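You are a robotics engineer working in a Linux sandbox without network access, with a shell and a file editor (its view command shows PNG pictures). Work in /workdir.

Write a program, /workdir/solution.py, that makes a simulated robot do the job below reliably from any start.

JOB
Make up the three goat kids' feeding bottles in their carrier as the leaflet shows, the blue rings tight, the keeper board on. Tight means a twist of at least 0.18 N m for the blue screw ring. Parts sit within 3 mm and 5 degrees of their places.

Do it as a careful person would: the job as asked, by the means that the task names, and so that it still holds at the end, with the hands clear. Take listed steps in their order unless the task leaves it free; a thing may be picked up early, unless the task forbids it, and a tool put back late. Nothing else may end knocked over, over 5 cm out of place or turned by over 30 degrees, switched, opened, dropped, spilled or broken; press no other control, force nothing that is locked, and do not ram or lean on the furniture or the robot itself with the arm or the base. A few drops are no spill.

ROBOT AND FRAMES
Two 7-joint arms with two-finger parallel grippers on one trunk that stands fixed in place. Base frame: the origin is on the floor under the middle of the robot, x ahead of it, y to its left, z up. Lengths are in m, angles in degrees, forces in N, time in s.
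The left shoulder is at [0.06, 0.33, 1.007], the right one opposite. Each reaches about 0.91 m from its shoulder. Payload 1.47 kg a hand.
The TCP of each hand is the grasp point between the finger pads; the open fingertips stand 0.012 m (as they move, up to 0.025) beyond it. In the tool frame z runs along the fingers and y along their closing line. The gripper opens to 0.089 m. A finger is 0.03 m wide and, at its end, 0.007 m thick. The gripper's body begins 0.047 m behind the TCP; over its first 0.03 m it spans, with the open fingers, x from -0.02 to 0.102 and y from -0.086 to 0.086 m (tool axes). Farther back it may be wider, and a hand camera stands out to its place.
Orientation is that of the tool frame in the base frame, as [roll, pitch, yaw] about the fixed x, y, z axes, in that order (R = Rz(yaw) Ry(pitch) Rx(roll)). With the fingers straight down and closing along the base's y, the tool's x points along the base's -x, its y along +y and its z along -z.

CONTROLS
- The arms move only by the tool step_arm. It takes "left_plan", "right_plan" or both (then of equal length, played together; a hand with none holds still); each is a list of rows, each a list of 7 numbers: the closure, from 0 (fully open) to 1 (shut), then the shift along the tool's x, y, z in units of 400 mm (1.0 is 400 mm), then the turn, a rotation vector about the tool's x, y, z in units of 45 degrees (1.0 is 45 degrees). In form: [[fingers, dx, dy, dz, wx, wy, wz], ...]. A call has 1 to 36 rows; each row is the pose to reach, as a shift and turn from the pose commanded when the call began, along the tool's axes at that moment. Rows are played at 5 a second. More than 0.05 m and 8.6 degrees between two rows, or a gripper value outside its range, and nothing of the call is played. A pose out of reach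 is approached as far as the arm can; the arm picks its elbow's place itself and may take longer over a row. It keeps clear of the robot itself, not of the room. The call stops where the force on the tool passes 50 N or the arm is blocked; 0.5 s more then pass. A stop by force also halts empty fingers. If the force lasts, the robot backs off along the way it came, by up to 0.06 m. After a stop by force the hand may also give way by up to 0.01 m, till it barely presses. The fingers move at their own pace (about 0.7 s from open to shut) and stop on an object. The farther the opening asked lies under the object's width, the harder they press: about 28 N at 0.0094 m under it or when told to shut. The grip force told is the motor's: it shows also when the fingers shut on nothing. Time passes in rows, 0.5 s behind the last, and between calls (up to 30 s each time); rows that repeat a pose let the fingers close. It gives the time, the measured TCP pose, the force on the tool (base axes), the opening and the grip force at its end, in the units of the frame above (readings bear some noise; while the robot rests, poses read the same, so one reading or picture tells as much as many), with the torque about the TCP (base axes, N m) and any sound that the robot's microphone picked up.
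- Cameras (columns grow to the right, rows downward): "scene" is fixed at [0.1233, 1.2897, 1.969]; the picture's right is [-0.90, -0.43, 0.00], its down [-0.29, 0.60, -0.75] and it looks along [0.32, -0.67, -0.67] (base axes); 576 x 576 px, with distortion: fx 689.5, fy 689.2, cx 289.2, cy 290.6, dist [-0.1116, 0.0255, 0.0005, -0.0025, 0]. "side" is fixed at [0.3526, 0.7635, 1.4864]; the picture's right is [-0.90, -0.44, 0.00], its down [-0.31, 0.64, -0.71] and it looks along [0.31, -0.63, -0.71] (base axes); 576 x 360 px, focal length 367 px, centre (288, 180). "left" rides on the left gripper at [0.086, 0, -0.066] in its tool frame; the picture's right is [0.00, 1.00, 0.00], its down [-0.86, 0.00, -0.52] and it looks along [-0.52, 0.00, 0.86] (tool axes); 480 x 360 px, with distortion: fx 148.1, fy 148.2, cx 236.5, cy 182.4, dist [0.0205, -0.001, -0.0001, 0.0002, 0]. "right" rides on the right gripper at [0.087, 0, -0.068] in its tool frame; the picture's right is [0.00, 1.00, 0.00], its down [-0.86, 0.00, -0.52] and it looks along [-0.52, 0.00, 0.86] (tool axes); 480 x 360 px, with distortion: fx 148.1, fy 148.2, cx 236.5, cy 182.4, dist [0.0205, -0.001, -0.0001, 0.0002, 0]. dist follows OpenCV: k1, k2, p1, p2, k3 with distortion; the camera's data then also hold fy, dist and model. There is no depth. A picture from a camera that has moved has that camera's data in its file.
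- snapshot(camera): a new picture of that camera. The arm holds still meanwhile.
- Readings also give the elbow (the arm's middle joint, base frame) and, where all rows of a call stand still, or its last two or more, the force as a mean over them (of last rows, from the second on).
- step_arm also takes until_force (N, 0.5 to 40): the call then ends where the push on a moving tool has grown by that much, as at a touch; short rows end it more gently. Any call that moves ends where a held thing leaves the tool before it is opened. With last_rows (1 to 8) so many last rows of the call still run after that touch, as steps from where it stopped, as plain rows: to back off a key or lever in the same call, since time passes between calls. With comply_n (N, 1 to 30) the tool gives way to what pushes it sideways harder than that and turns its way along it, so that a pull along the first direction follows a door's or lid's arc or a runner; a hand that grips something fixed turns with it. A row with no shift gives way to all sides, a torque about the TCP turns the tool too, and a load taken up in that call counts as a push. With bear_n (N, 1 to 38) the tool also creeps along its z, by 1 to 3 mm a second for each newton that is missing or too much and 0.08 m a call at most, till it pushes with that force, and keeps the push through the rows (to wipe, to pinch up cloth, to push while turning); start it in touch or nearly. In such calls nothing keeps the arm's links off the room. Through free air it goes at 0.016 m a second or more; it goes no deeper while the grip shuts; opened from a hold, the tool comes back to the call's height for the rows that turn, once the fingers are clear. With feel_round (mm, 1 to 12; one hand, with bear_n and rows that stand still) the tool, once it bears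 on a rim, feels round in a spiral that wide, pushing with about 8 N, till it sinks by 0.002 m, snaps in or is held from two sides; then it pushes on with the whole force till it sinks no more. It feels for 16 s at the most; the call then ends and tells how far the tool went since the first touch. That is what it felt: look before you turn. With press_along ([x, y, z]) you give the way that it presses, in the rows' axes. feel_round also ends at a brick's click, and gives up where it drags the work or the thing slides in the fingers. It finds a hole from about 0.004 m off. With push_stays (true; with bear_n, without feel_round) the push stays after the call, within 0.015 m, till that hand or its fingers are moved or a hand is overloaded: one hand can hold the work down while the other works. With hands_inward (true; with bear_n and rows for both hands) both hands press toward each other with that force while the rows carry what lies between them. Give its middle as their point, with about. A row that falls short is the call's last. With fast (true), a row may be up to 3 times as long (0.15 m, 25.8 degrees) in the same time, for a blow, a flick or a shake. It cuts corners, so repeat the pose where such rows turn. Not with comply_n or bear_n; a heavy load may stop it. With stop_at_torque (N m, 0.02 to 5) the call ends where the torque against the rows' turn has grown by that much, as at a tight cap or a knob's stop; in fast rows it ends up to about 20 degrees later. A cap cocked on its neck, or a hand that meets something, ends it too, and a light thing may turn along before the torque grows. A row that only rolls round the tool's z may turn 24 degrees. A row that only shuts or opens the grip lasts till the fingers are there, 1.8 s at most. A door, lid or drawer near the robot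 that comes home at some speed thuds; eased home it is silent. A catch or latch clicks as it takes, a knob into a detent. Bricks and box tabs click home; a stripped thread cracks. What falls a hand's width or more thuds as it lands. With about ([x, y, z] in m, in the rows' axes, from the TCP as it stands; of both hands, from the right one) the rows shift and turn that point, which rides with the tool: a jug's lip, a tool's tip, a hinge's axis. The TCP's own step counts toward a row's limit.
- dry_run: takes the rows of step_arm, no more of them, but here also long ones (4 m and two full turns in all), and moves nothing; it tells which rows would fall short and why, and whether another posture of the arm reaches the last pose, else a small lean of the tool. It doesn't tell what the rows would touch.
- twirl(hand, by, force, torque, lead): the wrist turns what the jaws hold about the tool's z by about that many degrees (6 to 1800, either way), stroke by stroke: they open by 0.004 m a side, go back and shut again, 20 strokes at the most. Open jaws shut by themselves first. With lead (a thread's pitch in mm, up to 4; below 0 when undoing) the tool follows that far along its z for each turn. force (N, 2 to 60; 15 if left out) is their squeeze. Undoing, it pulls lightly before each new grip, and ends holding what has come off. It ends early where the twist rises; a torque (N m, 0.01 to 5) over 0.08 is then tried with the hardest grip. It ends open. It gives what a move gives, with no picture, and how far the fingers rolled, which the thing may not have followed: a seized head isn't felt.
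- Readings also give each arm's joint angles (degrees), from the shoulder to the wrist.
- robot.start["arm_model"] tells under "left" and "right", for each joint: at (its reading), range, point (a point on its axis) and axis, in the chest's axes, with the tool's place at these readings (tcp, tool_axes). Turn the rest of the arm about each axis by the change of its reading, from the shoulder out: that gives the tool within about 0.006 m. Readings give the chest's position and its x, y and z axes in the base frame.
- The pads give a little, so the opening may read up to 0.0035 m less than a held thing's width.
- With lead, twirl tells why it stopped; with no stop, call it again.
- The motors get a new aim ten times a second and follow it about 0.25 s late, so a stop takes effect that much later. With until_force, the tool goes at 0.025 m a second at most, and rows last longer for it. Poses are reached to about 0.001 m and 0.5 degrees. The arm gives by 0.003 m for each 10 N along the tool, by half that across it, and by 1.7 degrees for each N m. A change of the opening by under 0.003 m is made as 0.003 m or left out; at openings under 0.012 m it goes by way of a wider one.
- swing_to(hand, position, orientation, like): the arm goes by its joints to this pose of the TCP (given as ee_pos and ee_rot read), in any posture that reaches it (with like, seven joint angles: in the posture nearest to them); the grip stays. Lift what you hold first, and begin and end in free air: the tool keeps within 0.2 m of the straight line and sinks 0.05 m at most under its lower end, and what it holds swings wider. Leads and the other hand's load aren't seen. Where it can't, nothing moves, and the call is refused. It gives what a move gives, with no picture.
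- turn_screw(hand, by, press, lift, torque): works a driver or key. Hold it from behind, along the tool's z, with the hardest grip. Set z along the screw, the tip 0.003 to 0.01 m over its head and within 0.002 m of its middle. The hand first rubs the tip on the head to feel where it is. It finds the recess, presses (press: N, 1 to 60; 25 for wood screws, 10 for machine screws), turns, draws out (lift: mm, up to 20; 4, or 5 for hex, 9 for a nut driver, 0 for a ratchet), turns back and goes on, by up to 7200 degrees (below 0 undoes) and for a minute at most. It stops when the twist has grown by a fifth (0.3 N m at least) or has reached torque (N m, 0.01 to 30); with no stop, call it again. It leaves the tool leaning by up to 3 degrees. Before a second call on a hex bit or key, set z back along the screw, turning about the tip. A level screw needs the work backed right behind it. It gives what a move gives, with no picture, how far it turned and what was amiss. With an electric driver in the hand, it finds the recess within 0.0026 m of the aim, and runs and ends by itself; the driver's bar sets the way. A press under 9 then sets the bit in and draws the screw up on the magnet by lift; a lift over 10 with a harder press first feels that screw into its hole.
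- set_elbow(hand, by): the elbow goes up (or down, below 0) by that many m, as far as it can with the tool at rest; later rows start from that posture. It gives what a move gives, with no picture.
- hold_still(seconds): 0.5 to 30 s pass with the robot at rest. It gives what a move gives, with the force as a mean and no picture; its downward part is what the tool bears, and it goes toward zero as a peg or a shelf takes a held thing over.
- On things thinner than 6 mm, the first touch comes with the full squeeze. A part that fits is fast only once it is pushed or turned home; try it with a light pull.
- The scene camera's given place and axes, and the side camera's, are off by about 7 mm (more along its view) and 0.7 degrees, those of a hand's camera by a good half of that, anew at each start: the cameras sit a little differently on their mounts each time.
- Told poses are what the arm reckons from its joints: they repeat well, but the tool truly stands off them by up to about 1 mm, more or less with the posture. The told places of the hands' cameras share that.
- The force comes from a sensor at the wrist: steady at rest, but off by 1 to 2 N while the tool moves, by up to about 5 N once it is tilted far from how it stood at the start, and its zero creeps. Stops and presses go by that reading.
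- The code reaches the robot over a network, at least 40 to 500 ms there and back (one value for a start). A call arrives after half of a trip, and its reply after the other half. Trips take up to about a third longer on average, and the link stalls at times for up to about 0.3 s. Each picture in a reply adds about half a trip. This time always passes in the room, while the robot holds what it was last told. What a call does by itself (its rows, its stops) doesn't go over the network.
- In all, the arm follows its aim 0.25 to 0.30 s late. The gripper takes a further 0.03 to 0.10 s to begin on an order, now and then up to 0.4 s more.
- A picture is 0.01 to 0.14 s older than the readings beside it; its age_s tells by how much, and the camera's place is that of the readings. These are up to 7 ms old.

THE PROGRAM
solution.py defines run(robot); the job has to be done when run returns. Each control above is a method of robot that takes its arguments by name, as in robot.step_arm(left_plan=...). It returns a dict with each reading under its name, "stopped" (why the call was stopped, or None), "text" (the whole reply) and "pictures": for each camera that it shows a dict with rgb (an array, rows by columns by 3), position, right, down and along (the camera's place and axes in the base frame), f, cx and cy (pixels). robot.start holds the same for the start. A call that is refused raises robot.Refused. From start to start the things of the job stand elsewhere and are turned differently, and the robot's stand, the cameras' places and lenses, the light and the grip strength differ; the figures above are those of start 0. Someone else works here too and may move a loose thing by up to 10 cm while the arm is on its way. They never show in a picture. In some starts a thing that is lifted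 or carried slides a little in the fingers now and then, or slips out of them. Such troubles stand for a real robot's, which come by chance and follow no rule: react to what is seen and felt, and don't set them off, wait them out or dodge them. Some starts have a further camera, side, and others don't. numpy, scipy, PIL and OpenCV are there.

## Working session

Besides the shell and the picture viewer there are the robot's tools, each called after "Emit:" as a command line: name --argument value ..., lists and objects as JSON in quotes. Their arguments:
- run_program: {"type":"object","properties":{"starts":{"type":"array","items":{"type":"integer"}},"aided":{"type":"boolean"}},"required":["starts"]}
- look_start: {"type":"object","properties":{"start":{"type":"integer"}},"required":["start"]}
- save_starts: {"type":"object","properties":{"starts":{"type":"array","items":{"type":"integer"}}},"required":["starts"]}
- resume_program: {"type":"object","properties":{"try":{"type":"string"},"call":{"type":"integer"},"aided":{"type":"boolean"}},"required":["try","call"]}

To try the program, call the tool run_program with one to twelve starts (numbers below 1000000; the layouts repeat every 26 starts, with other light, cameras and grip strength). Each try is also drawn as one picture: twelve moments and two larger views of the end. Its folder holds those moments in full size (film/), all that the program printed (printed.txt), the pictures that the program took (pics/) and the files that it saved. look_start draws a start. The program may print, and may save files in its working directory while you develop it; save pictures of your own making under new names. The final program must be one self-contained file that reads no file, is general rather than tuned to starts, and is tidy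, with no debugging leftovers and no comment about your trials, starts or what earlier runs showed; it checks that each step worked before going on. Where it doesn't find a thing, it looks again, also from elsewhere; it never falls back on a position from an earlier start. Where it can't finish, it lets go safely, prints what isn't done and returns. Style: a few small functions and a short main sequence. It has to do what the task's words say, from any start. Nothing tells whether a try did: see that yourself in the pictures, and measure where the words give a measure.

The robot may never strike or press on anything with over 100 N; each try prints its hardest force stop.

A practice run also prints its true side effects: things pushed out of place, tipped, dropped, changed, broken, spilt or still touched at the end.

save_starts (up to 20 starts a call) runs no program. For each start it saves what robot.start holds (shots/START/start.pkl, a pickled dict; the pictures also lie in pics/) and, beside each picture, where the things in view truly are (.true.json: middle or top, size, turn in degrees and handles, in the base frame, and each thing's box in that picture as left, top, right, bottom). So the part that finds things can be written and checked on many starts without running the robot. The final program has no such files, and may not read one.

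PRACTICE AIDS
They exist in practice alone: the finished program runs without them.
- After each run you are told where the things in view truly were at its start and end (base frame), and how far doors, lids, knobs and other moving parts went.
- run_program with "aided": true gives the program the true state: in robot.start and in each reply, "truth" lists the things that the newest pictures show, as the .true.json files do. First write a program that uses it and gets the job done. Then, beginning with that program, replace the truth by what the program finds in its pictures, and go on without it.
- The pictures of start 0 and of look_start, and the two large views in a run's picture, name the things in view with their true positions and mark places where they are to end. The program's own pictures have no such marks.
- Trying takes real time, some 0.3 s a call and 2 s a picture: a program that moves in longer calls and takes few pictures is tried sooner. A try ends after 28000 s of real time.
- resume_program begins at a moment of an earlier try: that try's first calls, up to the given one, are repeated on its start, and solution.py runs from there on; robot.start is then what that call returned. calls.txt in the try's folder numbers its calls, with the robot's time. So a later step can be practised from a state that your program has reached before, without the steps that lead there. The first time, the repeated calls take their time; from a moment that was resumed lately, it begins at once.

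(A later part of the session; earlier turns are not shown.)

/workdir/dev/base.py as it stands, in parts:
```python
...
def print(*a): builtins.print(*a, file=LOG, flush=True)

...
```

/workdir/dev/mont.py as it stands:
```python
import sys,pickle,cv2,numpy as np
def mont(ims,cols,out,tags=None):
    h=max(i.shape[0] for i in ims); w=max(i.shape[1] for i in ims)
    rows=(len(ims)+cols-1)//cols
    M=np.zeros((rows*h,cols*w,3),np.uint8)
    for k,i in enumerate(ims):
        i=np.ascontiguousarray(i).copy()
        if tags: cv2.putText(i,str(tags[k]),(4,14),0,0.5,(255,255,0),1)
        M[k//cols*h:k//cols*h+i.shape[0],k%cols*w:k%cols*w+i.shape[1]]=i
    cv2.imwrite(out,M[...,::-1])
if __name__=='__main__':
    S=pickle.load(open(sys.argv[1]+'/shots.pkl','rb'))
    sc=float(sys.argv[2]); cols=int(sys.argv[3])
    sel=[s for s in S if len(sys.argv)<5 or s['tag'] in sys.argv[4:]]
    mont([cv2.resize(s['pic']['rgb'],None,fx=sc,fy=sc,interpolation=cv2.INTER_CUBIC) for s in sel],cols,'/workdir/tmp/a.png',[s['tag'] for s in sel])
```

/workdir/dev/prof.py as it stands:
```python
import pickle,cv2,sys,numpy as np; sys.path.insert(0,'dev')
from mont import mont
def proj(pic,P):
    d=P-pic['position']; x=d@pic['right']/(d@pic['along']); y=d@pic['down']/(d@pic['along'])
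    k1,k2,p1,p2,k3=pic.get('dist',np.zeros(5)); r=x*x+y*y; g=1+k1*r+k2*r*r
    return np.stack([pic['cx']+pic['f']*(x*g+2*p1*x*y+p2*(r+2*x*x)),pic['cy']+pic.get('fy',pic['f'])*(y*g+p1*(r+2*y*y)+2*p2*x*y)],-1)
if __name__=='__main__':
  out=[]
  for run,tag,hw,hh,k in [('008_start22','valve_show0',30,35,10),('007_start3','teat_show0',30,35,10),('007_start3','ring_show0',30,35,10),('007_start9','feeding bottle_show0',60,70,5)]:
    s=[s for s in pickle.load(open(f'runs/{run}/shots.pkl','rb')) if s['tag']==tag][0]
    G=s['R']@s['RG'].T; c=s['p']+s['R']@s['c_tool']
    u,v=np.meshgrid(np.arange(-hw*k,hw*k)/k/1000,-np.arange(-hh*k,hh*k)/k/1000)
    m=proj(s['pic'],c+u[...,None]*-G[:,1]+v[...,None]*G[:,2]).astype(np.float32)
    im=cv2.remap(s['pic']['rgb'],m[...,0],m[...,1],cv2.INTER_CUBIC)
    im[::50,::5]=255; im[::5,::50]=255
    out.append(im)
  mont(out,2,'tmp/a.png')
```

```bash
cd /workdir && for s in 1 3 10 13 19 22 24; do echo "== $s"; grep -v "stops so far" runs/013_start$s/log.txt | grep -E "SLIP|grip |MOVED|TEXT|placed" | head -24 | sed -E 's/ f \[.*gf/ gf/' | cut -c1-170; done
```

```text
== 1
grip feeding left t=35.7 p [0.6217 0.3312 0.8698] gf 20.9 q [15.3, 14.1, -15.3, 124.7, 8.2, 21.6, -6.0] stop None
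   placed [-0.     -0.0016  0.    ] [0.74, 0.069, 0.814] 0 -97.0 margin 0.065
grip feeding left t=54.4 p [0.743  0.3664 0.8707] gf 21.3 q [3.5, 34.6, -8.5, 92.1, 13.3, 34.5, -16.7] stop None
   placed [0. 0. 0.] [0.75, 0.152, 0.814] 0 -97.0 margin 0.080
grip feeding left t=74.4 p [0.6581 0.5264 0.8702] gf 20.9 q [-0.6, 25.9, -18.4, 107.8, 10.4, 28.0, -0.5] stop None
   placed [-0.001   0.0006  0.    ] [0.759, 0.234, 0.814] 0 -97.0 margin 0.087
   around SLIP [-0.04  -0.032  0.   ] tilt 0 yaw -123.0 open 0.03 z 0.780 [0.542, -0.124, 0.751]
grip valve left t=94.6 p [ 0.5786 -0.0896  0.78  ] gf 16.2 q [36.1, 40.5, 3.0, 99.0, -3.9, 20.7, 2.6] stop None
   gripped SLIP [-0.04   -0.0321  0.    ] tilt 0 yaw -123.0 open 0.0 z 0.780 [0.542, -0.124, 0.751]
   lift SLIP [-0.0006 -0.0003 -0.0189] tilt 0 yaw -123.0 open 0.0 z 0.799 [0.542, -0.124, 0.751]
   high SLIP [-0.0003  0.0009 -0.1898] tilt 0 yaw -123.0 open 0.0 z 0.970 [0.542, -0.124, 0.751]
   look SLIP [-0.0552 -0.296  -0.1909] tilt 0 yaw -82.0 open 0.0 z 0.971 [0.652, -0.133, 0.751]
grip keeper left t=109.1 p [0.5708 0.1219 0.7659] gf 21.1 q [9.7, 29.8, 9.7, 115.3, 17.7, 30.2, -80.4] stop None
   placed [0.    0.    0.001] [0.75, 0.152, 0.862] 0 -97.0 margin 0.004
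== 3
grip feeding left t=39.8 p [0.6136 0.3287 0.8695] gf 28.1 q [12.0, 12.7, -12.1, 126.0, 13.7, 22.2, -18.9] stop None
   placed [-0.0001 -0.0013  0.    ] [0.736, 0.064, 0.814] 0 -85.0 margin 0.068
grip feeding left t=62.3 p [0.7049 0.3978 0.8699] gf 28.5 q [-2.7, 28.4, -5.0, 101.6, 15.8, 32.0, -29.6] stop None
   look SLIP [0.0072 0.0071 0.0009] tilt 12 yaw -78.0 open 0.0364 z 1.000 [0.692, 0.156, 0.93]
   above SLIP [-0.0091  0.0083 -0.0027] tilt 18 yaw -77.0 open 0.0371 z 0.930 [0.72, 0.154, 0.857]
   placed [-0.018  0.027 -0.015] [0.711, 0.174, 0.799] 0 -59.0 margin 0.099
grip feeding left t=84.4 p [0.6938 0.5315 0.8698] gf 28.3 q [-15.1, 31.7, -4.8, 96.2, 18.0, 34.9, -36.2] stop None
   placed [-0.0009  0.0013  0.    ] [0.737, 0.068, 0.814] 0 -85.0 margin 0.060
grip valve left t=110.1 p [ 0.5538 -0.0607  0.7799] gf 27.9 q [29.7, 35.2, 8.3, 109.3, -13.2, 15.9, 9.7] stop None
   TEXT heard: thud
   placed [-0.082   0.073  -0.1242] [0.67, -0.024, 0.752] 134 16.0 margin -0.016
grip teat left t=130.6 p [ 0.6458 -0.0624  0.7743] gf 3.2 q [33.9, 47.4, -0.1, 87.5, -0.2, 24.9, 0.2] stop None
   TEXT heard: thud
   TEXT heard: thud, thud
   placed [-0.015 -0.109 -0.135] [0.737, -0.206, 0.764] 0 -129.0 margin -0.017
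   TEXT stopped in row 6 (left hand): the arm was blocked; the commanded pose is now the measured one
   TEXT stopped in row 3 (left hand): the arm was blocked; the commanded pose is now the measured one
MOVED ring 0.0996393496566492 t 148.5
   TEXT stopped in row 3 (left hand): the force on the tool passed its limit at 50 N (the readings are from after the stop); the commanded pose is now the measured one
MOVED ring 0.019723082923316038 t 151.7
grip ring left t=157.2 p [ 0.7632 -0.1205  0.8697] gf 27.8 q [33.9, 76.3, -2.2, 23.1, -1.8, 51.1, 4.6] stop None
   gripped SLIP [ 0.0009 -0.0035 -0.0015] tilt 0 yaw -2.0 open 0.0564 z 0.870 [0.774, -0.199, 0.751]
   high SLIP [ 0.0026 -0.0002  0.0001] tilt 0 yaw -2.0 open 0.0564 z 0.870 [0.775, -0.2, 0.751]
   TEXT stopped in row 3 (left hand): the held thing left the tool; the commanded pose is now the measured one
== 10
grip feeding left t=42.2 p [0.8039 0.396  0.869 ] gf 27.9 q [3.0, 48.4, -12.4, 69.7, 13.1, 43.2, -6.5] stop None
   placed [-0.0014 -0.0014  0.    ] [0.701, 0.105, 0.814] 0 -96.0 margin 0.114
grip feeding left t=68.0 p [0.5931 0.3996 0.8705] gf 27.9 q [8.7, 10.2, -16.0, 129.6, 9.9, 21.2, -10.8] stop None
   placed [0. 0. 0.] [0.711, 0.188, 0.814] 0 -95.0 margin 0.127
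grip feeding left t=93.2 p [0.5838 0.4954 0.8702] gf 27.3 q [-2.0, 12.5, -16.4, 125.8, 22.3, 24.5, -35.6] stop None
   placed [0.0004 0.0014 0.    ] [0.72, 0.271, 0.814] 0 -96.0 margin 0.126
grip valve left t=118.7 p [ 0.5518 -0.0561  0.7797] gf 27.5 q [32.4, 34.3, 5.5, 110.5, -8.5, 15.3, 5.8] stop None
   placed [ 0.     -0.001  -0.0002] [0.711, 0.187, 0.876] 0 -44.0 margin 0.128
grip teat left t=141.1 p [0.6387 0.0098 0.7745] gf 3.2 q [26.5, 40.3, 2.5, 100.5, -3.8, 19.3, 2.6] stop None
   placed [ 0.    -0.001  0.   ] [0.711, 0.187, 0.899] 0 -75.0 margin 0.127
grip ring left t=164.9 p [ 0.7337 -0.0372  0.7761] gf 27.6 q [26.7, 61.0, 3.2, 62.0, -4.2, 37.0, 2.0] stop None
   placed [0. 0. 0.] [0.711, 0.188, 0.876] 0 20.0 margin 0.117
grip keeper left t=192.9 p [0.553  0.144  0.7654] gf 27.8 q [1.4, 27.7, 16.1, 119.7, 14.3, 30.0, -86.8] stop None
   placed [0.001 0.    0.001] [0.712, 0.188, 0.862] 0 -96.0 margin 0.047
== 13
grip feeding left t=42.3 p [0.5807 0.3794 0.8701] gf 23.9 q [9.4, 8.0, -15.2, 131.9, 20.2, 22.0, -33.2] stop None
   placed [-0.0004 -0.002   0.    ] [0.701, 0.076, 0.814] 0 -89.0 margin 0.101
grip feeding left t=68.3 p [0.6819 0.4631 0.8701] gf 23.9 q [-0.8, 26.3, -12.0, 106.0, 8.8, 28.7, -4.6] stop None
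   look SLIP [-0.0029  0.0009  0.0005] tilt 3 yaw -89.0 open 0.0352 z 0.999 [0.655, 0.174, 0.928]
   above SLIP [-0.0001  0.0014 -0.0007] tilt 3 yaw -89.0 open 0.0352 z 0.930 [0.7, 0.161, 0.859]
   placed [0. 0. 0.] [0.7, 0.16, 0.814] 0 -90.0 margin 0.127
grip feeding left t=93.4 p [0.5839 0.4898 0.8707] gf 24.1 q [-8.2, 12.3, -10.3, 125.0, 24.2, 26.7, -45.5] stop None
   placed [-0.0006  0.002   0.    ] [0.698, 0.243, 0.814] 0 -89.0 margin 0.138
grip valve left t=120.2 p [ 0.6003 -0.0449  0.7795] gf 24.2 q [24.6, 39.8, 10.7, 100.9, -16.5, 21.0, 11.5] stop None
   placed [-0.001  -0.001  -0.0002] [0.699, 0.159, 0.876] 0 -67.0 margin 0.134
grip teat left t=143.2 p [ 0.662  -0.0593  0.7742] gf 2.8 q [24.8, 50.2, 10.0, 83.2, -14.1, 27.3, 8.2] stop None
   placed [0. 0. 0.] [0.699, 0.159, 0.899] 0 -83.0 margin 0.131
grip ring left t=169.8 p [ 0.7658 -0.0976  0.7767] gf 24.1 q [27.7, 73.8, 8.1, 43.5, -11.3, 33.1, 4.6] stop None
   TEXT heard: thud
   placed [-0.028 -0.168 -0.114] [0.671, -0.009, 0.762] 90 68.0 margin 0.165
grip keeper left t=191.2 p [ 0.7472 -0.0519  1.0141] gf 18.9 q [28.3, 76.2, -32.5, -3.7, 27.7, 78.7, 8.8] stop None
   lift SLIP [ 0.0015 -0.0034 -0.0005] tilt 0 yaw -89.0 open 0.0 z 1.012 [0.602, 0.147, 0.746]
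   high SLIP [-0.0014 -0.0071 -0.0002] tilt 0 yaw -89.0 open 0.0 z 1.012 [0.602, 0.147, 0.746]
   look SLIP [-0.0027 -0.011  -0.0023] tilt 0 yaw -89.0 open 0.0 z 1.012 [0.602, 0.147, 0.746]
   above SLIP [-0.0057 -0.0213 -0.0283] tilt 0 yaw -89.0 open 0.0 z 1.028 [0.602, 0.147, 0.746]
   placed [-0.098 -0.012 -0.115] [0.602, 0.147, 0.746] 0 -89.0 margin -0.003
== 19
grip feeding left t=45.2 p [0.7175 0.3864 0.8706] gf 25.6 q [3.4, 30.4, -10.4, 99.2, 17.6, 32.1, -25.6] stop None
   look SLIP [0.0004 0.0037 0.0014] tilt 4 yaw -90.0 open 0.0355 z 1.000 [0.66, 0.119, 0.93]
   above SLIP [-0.0001  0.0005  0.0005] tilt 4 yaw -90.0 open 0.0355 z 0.930 [0.705, 0.109, 0.86]
   placed [ 0.    -0.01   0.031] [0.705, 0.099, 0.845] 14 -90.0 margin 0.107
grip feeding left t=72.7 p [0.547  0.399  0.8694] gf 25.4 q [12.9, 2.6, -20.8, 139.5, 11.4, 18.5, -19.0] stop None
   placed [0. 0. 0.] [0.704, 0.188, 0.814] 0 -90.0 margin 0.131
grip feeding left t=99.3 p [0.6569 0.5286 0.8701] gf 25.4 q [-10.6, 25.6, -10.2, 106.0, 22.9, 31.8, -40.3] stop None
   placed [0.    0.002 0.   ] [0.704, 0.272, 0.814] 0 -90.0 margin 0.137
grip valve left t=127.2 p [ 0.6477 -0.0752  0.7802] gf 25.8 q [29.8, 48.7, 5.9, 84.2, -8.1, 27.5, 4.5] stop None
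   placed [ 0.001   0.     -0.0002] [0.705, 0.188, 0.876] 0 -50.0 margin 0.135
grip teat left t=153.1 p [ 0.6073 -0.0074  0.7745] gf 2.5 q [26.5, 37.6, 5.1, 105.5, -8.7, 17.2, 6.3] stop None
   placed [0. 0. 0.] [0.705, 0.188, 0.899] 0 -43.0 margin 0.133
grip ring left t=181.0 p [0.7642 0.0024 0.7766] gf 25.7 q [22.5, 63.8, 4.3, 56.9, -5.1, 39.2, 2.1] stop None
   placed [ 0.    -0.001  0.   ] [0.705, 0.187, 0.876] 0 22.0 margin 0.122
grip keeper left t=209.6 p [0.5962 0.1836 0.7655] gf 25.5 q [-3.7, 31.9, 16.2, 112.9, 11.4, 32.4, -83.2] stop None
   above SLIP [-0.0003  0.001   0.011 ] tilt 11 yaw -90.0 open 0.0587 z 0.896 [0.704, 0.19, 0.888]
   placed [0.    0.002 0.027] [0.704, 0.19, 0.888] 11 -90.0 margin 0.061
== 22
grip feeding left t=42.8 p [0.6788 0.3461 0.8696] gf 28.2 q [4.0, 24.0, -7.5, 108.3, 20.8, 31.2, -38.4] stop None
   look SLIP [-0.016   0.0018  0.0021] tilt 19 yaw -73.0 open 0.0355 z 1.000 [0.699, 0.064, 0.931]
   above SLIP [0.0003 0.0005 0.0001] tilt 19 yaw -73.0 open 0.0355 z 0.925 [0.759, 0.063, 0.857]
   placed [-0.0007 -0.004   0.035 ] [0.759, 0.059, 0.849] 7 -39.0 margin 0.025
grip feeding left t=66.8 p [0.7278 0.4515 0.8703] gf 27.9 q [-3.5, 33.5, -8.6, 94.2, 13.1, 33.1, -17.0] stop None
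   look SLIP [ 0.0084 -0.0013  0.0004] tilt 9 yaw -69.0 open 0.0353 z 1.001 [0.693, 0.144, 0.93]
   above SLIP [-0.0006  0.0008  0.0004] tilt 9 yaw -69.0 open 0.0353 z 0.929 [0.728, 0.138, 0.859]
   placed [-0.023 -0.009  0.004] [0.706, 0.129, 0.818] 65 -69.0 margin 0.104
grip feeding left t=90.8 p [0.5933 0.4527 0.8701] gf 27.3 q [0.2, 11.7, -13.4, 127.2, 13.7, 22.3, -19.8] stop None
   placed [-0.0006  0.0024  0.    ] [0.699, 0.217, 0.814] 0 -68.0 margin 0.140
grip valve left t=115.5 p [ 0.5835 -0.0517  0.7799] gf 27.5 q [29.4, 37.8, 6.7, 104.2, -11.3, 18.5, 7.6] stop None
   placed [ 0.169   0.071  -0.1242] [0.875, 0.2, 0.752] 134 -39.0 margin 0.118
grip teat left t=139.1 p [ 0.6492 -0.0718  0.7748] gf 3.8 q [28.8, 49.1, 6.7, 84.5, -10.0, 26.7, 6.7] stop None
   placed [ 0.009  0.    -0.029] [0.715, 0.129, 0.87] 25 -68.0 margin 0.116
grip ring left t=165.3 p [ 0.7428 -0.0811  0.7767] gf 27.4 q [28.1, 66.7, 5.7, 53.9, -8.2, 34.7, 4.3] stop None
   lift SLIP [ 0.0005 -0.0005  0.0034] tilt 0 yaw -16.0 open 0.0437 z 0.794 [0.747, -0.082, 0.772]
   placed [0.002 0.001 0.008] [0.708, 0.129, 0.884] 44 -7.0 margin 0.129
grip keeper left t=193.0 p [0.5887 0.1742 0.7664] gf 27.6 q [-4.5, 31.9, 18.1, 112.8, 9.3, 34.0, -85.7] stop None
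   above SLIP [0.0004 0.0007 0.0064] tilt 4 yaw -69.0 open 0.0588 z 0.885 [0.727, 0.139, 0.872]
   placed [-0.001  0.     0.001] [0.728, 0.138, 0.862] 0 -69.0 margin 0.051
== 24
grip feeding left t=41.1 p [0.803  0.3104 0.8696] gf 27.5 q [4.1, 47.5, -6.0, 70.1, 14.8, 44.2, -25.3] stop None
   placed [ 0.0009 -0.0013  0.    ] [0.707, 0.084, 0.814] 0 -85.0 margin 0.099
grip feeding left t=66.6 p [0.5458 0.3906 0.8702] gf 28.1 q [14.8, 2.2, -22.1, 139.4, 16.5, 19.5, -28.1] stop None
   placed [0. 0. 0.] [0.699, 0.167, 0.814] 0 -84.0 margin 0.129
grip feeding left t=90.6 p [0.7257 0.52   0.87  ] gf 27.9 q [-10.1, 36.4, -8.5, 89.1, 16.8, 36.3, -26.0] stop None
   TEXT stopped in row 8 (left hand): the held thing left the tool; the commanded pose is now the measured one
   look SLIP [ 0.0539 -0.0758 -0.115 ] tilt 0 yaw -84.0 open 0.0 z 1.000 [0.699, 0.167, 0.814]
   TEXT heard: thud
MOVED keeper 0.05247856705360767 t 106.6
grip keeper left t=113.9 p [0.546  0.1453 0.7655] gf 27.8 q [10.0, 26.0, 7.6, 120.9, 21.9, 30.6, -91.1] stop None
   placed [0.    0.    0.001] [0.699, 0.167, 0.862] 0 -85.0 margin 0.068
```

```bash
cd /workdir && cat > /tmp/chk.py <<'E'
import pickle,numpy as np
for st in (1,3,10,13,15,19,22,24):
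    S=pickle.load(open(f'runs/013_start{st}/shots.pkl','rb'))
    car=[t for s in S if s['tag']=='carrier' for t in s['truth'] if 'carrier' in t['name']][0]
    a=np.radians(car['yaw']); pins=[np.array(car['centre'][:2])+k*0.128*np.array([np.cos(a),np.sin(a)]) for k in (1,-1)]
    hi=[s for s in S if s['tag']=='feeding_high']; lo=[s for s in S if s['tag']=='feeding_look']
    for h,l in zip(hi,lo):
        c0=(h['p']+h['R']@h['off']); c1=(l['p']+l['R']@l['off'])
        P=c0[:2]+np.linspace(0,1,100)[:,None]*(c1-c0)[:2]
        d=min(np.linalg.norm(P-p,axis=1).min() for p in pins)
        t=min([t for t in l['truth'] if 'feeding' in t['name']],key=lambda t:np.linalg.norm(t['centre']-c1))
        print(st,'closest pin %.3f'%d,'bottom z %.3f'%(c1[2]-.059),'tilt',t['tilt'],'off %.3f'%np.linalg.norm(t['centre']-c1))
E
python3 /tmp/chk.py
python3 - <<'E'
import pickle,sys,cv2
sys.path.insert(0,'/workdir/dev')
from mont import mont
S=pickle.load(open('/workdir/runs/013_start10/shots.pkl','rb'))
print([ (i,s['tag']) for i,s in enumerate(S)])
mont([s['pic']['rgb'] for s in S[:9]],3,'/workdir/tmp/a.png',[s['tag']+s['cam'] for s in S[:9]])
E
```

```text
1 closest pin 0.071 bottom z 0.870 tilt 1 off 0.000
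1 closest pin 0.036 bottom z 0.870 tilt 1 off 0.000
1 closest pin 0.054 bottom z 0.869 tilt 0 off 0.001
3 closest pin 0.073 bottom z 0.868 tilt 0 off 0.001
3 closest pin 0.021 bottom z 0.870 tilt 12 off 0.010
3 closest pin 0.023 bottom z 0.870 tilt 0 off 0.001
10 closest pin 0.034 bottom z 0.874 tilt 2 off 0.002
10 closest pin 0.093 bottom z 0.870 tilt 1 off 0.001
10 closest pin 0.065 bottom z 0.871 tilt 0 off 0.001
13 closest pin 0.068 bottom z 0.871 tilt 0 off 0.001
13 closest pin 0.029 bottom z 0.869 tilt 3 off 0.003
13 closest pin 0.057 bottom z 0.871 tilt 0 off 0.001
15 closest pin 0.071 bottom z 0.869 tilt 0 off 0.001
15 closest pin 0.043 bottom z 0.870 tilt 0 off 0.001
15 closest pin 0.026 bottom z 0.870 tilt 0 off 0.149
19 closest pin 0.001 bottom z 0.870 tilt 4 off 0.004
19 closest pin 0.100 bottom z 0.870 tilt 0 off 0.001
19 closest pin 0.044 bottom z 0.871 tilt 0 off 0.001
22 closest pin 0.013 bottom z 0.870 tilt 19 off 0.016
22 closest pin 0.020 bottom z 0.871 tilt 9 off 0.008
22 closest pin 0.034 bottom z 0.869 tilt 1 off 0.001
24 closest pin 0.069 bottom z 0.872 tilt 1 off 0.001
24 closest pin 0.085 bottom z 0.870 tilt 1 off 0.001
24 closest pin 0.026 bottom z 0.870 tilt 0 off 0.148
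[(0, 'cal'), (1, 'cal'), (2, 'cal'), (3, 'cal'), (4, 'cal'), (5, 'cal'), (6, 'cal'), (7, 'cal'), (8, 'cal'), (9, 'carrier'), (10, 'feeding'), (11, 'feeding_around'), (12, 'feeding_gripped'), (13, 'feeding_lift'), (14, 'feeding_high'), (15, 'feeding_look'), (16, 'feeding_above'), (17, 'feeding'), (18, 'carrier'), (19, 'feeding'), (20, 'feeding_around'), (21, 'feeding_gripped'), (22, 'feeding_lift'), (23, 'feeding_high'), (24, 'feeding_look'), (25, 'feeding_above'), (26, 'feeding'), (27, 'carrier'), (28, 'feeding'), (29, 'feeding_around'), (30, 'feeding_gripped'), (31, 'feeding_lift'), (32, 'feeding_high'), (33, 'feeding_look'), (34, 'feeding_above'), (35, 'feeding'), (36, 'carrier'), (37, 'feeding'), (38, 'valve'), (39, 'valve_around'), (40, 'valve_gripped'), (41, 'valve_lift'), (42, 'valve_high'), (43, 'valve_look'), (44, 'valve_above'), (45, 'valve'), (46, 'feeding'), (47, 'teat'), (48, 'teat_around'), (49, 'teat_gripped'), (50, 'teat_lift'), (51, 'teat_high'), (52, 'teat_look'), (53, 'teat_above'), (54, 'teat'), (55, 'feeding'), (56, 'ring'), (57, 'ring_around'), (58, 'ring_gripped'), (59, 'ring_lift'), (60, 'ring_high'), (61, 'ring_look'), (62, 'ring_above'), (63, 'ring'), (64, 'carrier'), (65, 'keeper'), (66, 'keeper_around'), (67, 'keeper_gripped'), (68, 'keeper_lift'), (69, 'keeper_high'), (70, 'keeper_look'), (71, 'keeper_above'), (72, 'keeper'), (73, 'carrier'), (74, 'end'), (75, 'end')]
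```

View /workdir/tmp/a.png

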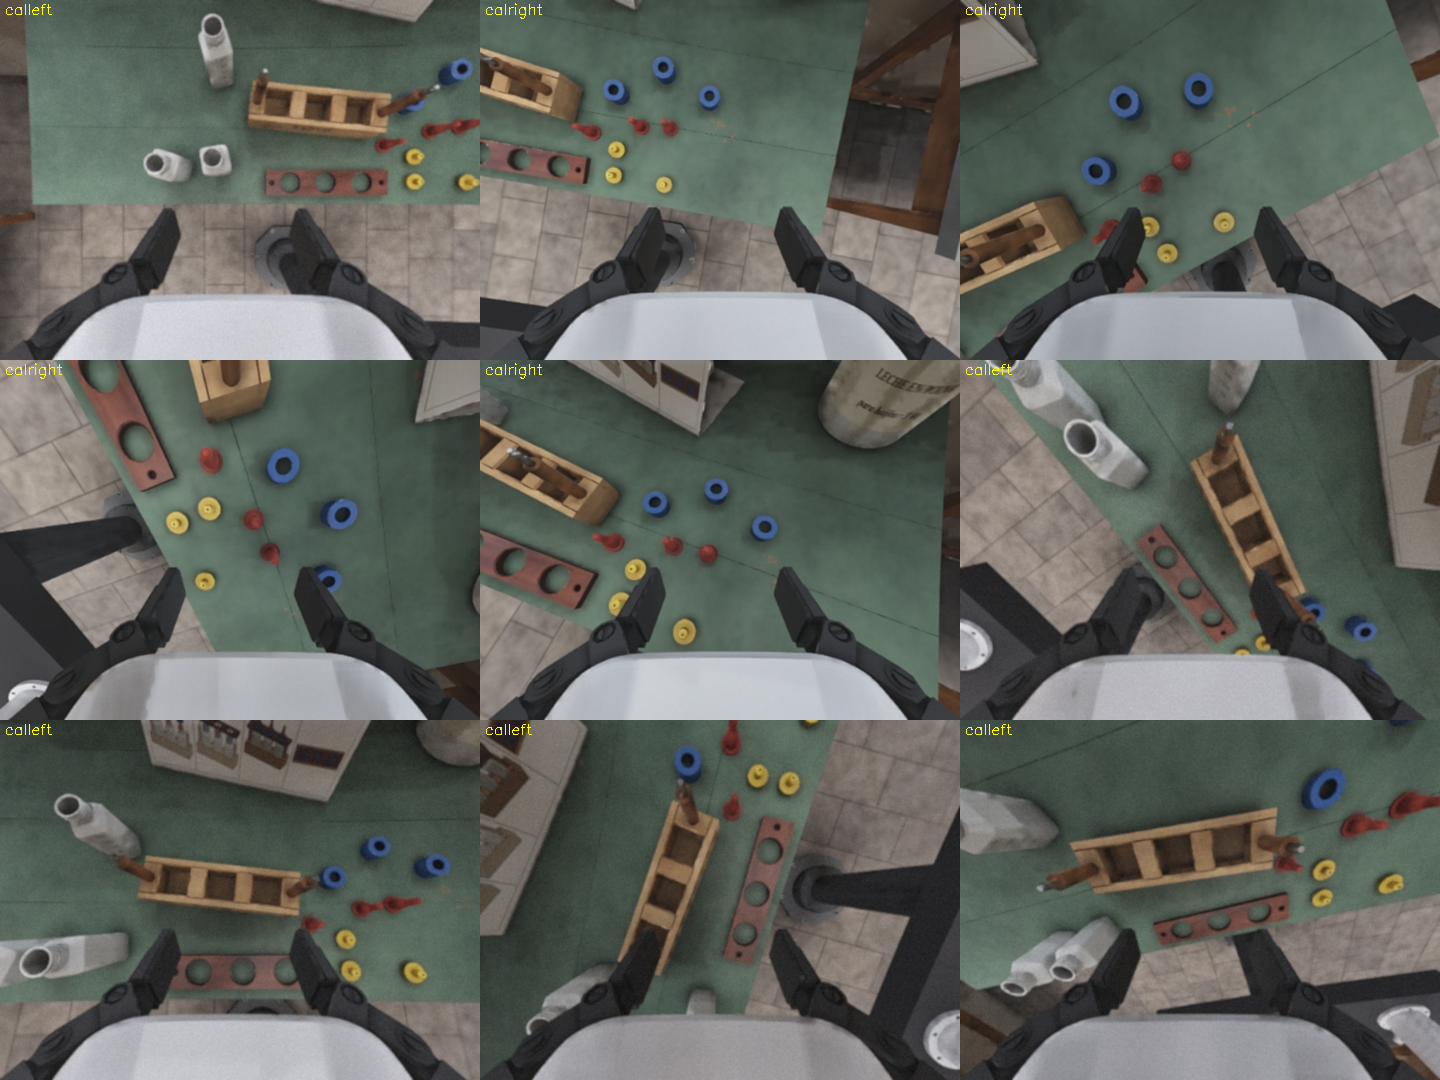

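```bash
cd /workdir
python3 - <<'E'
import pickle,sys,cv2
sys.path.insert(0,'/workdir/dev')
from mont import mont
S=pickle.load(open('/workdir/runs/013_start10/shots.pkl','rb'))
I=[19,20,21,24,25,26,38,39,40,43,44,45]
mont([S[i]['pic']['rgb'] for i in I],3,'/workdir/tmp/a.png',[S[i]['tag'] for i in I])
I=[47,48,52,53,54,56,57,61,62,65,70,71]
mont([S[i]['pic']['rgb'] for i in I],3,'/workdir/tmp/b.png',[S[i]['tag'] for i in I])
E
```

```text
(no output)
```

View /workdir/tmp/a.png

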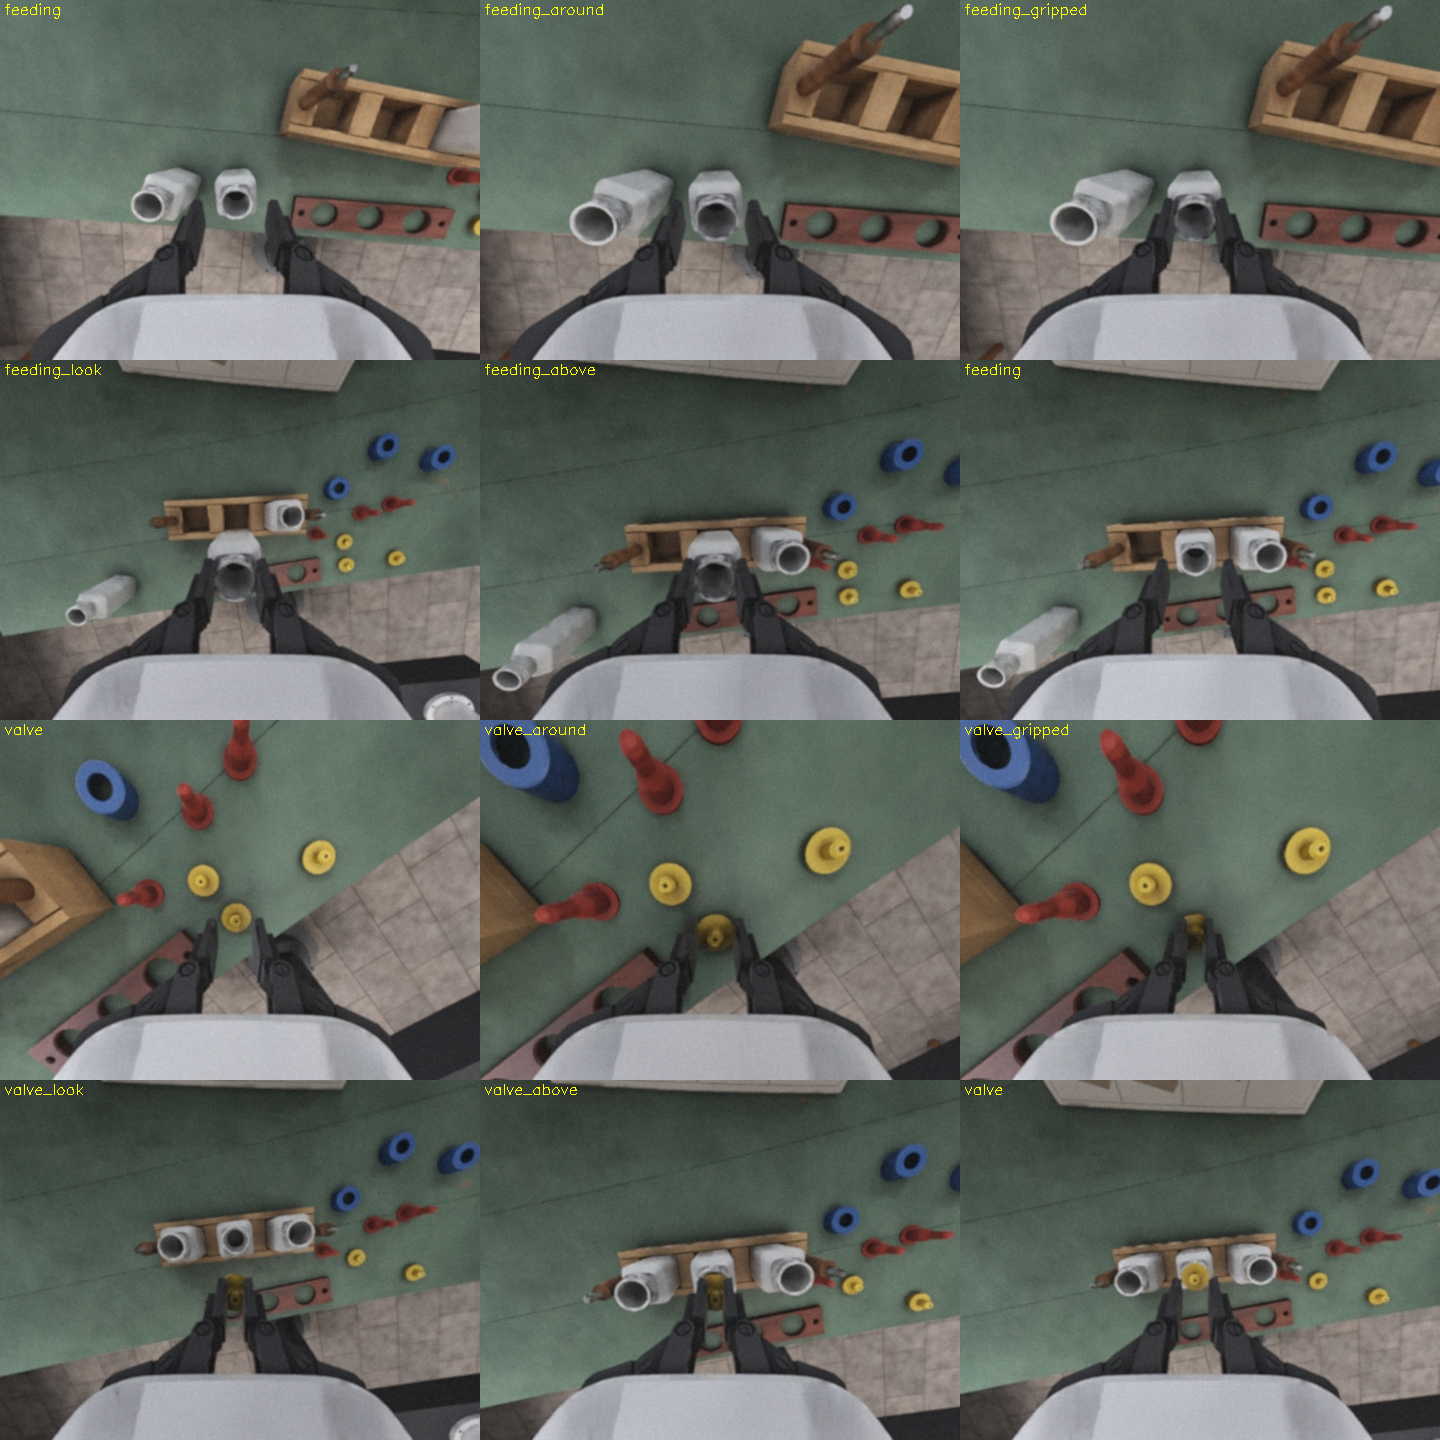

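View /workdir/tmp/b.png

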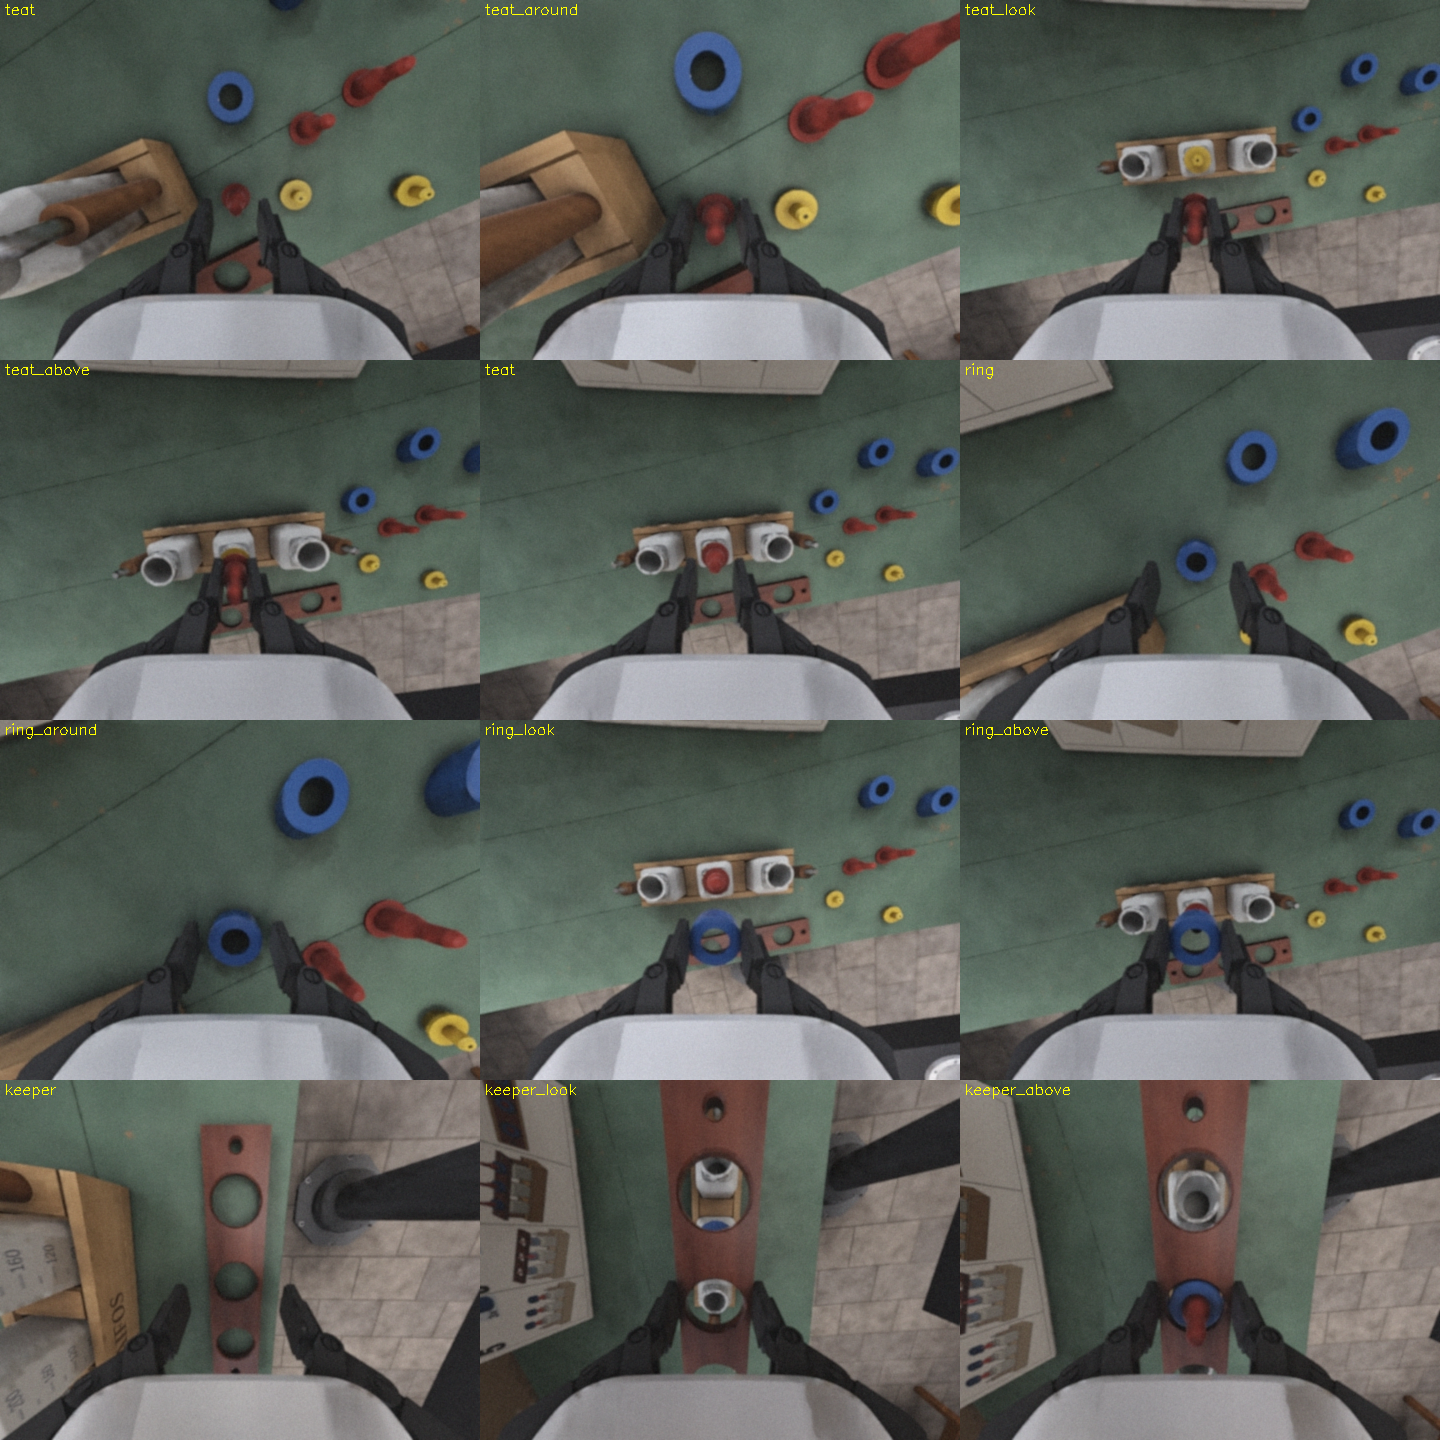

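```bash
cd /workdir && python3 - <<'E'
import pickle,sys,cv2,numpy as np
sys.path.insert(0,'/workdir/dev')
from mont import mont
from prof import proj
S=pickle.load(open('/workdir/runs/013_start10/shots.pkl','rb'))
s=S[0]; print({k:(v if k!='rgb' else v.shape) for k,v in s['pic'].items()}); print(s['truth'][:3])
print(sorted(set(t['name'] for t in s['truth'])))
# zooms
ims=[]
for i,(x,y,w,h,k) in [(8,(60,60,300,150,4)),(6,(100,100,300,150,4))]:
    ims.append(cv2.resize(S[i]['pic']['rgb'][y:y+h,x:x+w],None,fx=k,fy=k,interpolation=cv2.INTER_CUBIC))
mont(ims,1,'tmp/a.png')
E
```

```text
{'position': array([0.5613, 0.3595, 1.1025]), 'right': array([-0.0026, -1.    , -0.0028]), 'down': array([-0.9999,  0.0026,  0.0165]), 'along': array([-0.0165,  0.0028, -0.9999]), 'f': 148.1, 'cx': 236.5, 'cy': 182.4, 'fy': 148.2, 'dist': array([ 0.0205, -0.001 , -0.0001,  0.0002,  0.    ]), 'model': 'radial', 'age_s': 0.044, 'rgb': (360, 480, 3)}
[{'name': 'wooden bottle carrier', 'centre': [0.711, 0.188, 0.807], 'size': [0.284, 0.078, 0.135], 'yaw': -96.0, 'tilt': 0, 'foot_top_z': [0.74, 0.875]}, {'name': 'square feeding bottle', 'centre': [0.597, 0.4, 0.799], 'size': [0.052, 0.052, 0.118], 'yaw': -82.0, 'tilt': 0, 'foot_top_z': [0.74, 0.858]}, {'name': 'yellow flow valve', 'centre': [0.555, -0.058, 0.751], 'size': [0.035, 0.035, 0.023], 'yaw': -70.0, 'tilt': 0, 'foot_top_z': [0.74, 0.763]}]
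['blue screw ring', 'dark keeper board', 'red rubber teat', 'square feeding bottle', 'wooden bottle carrier', 'yellow flow valve']
```

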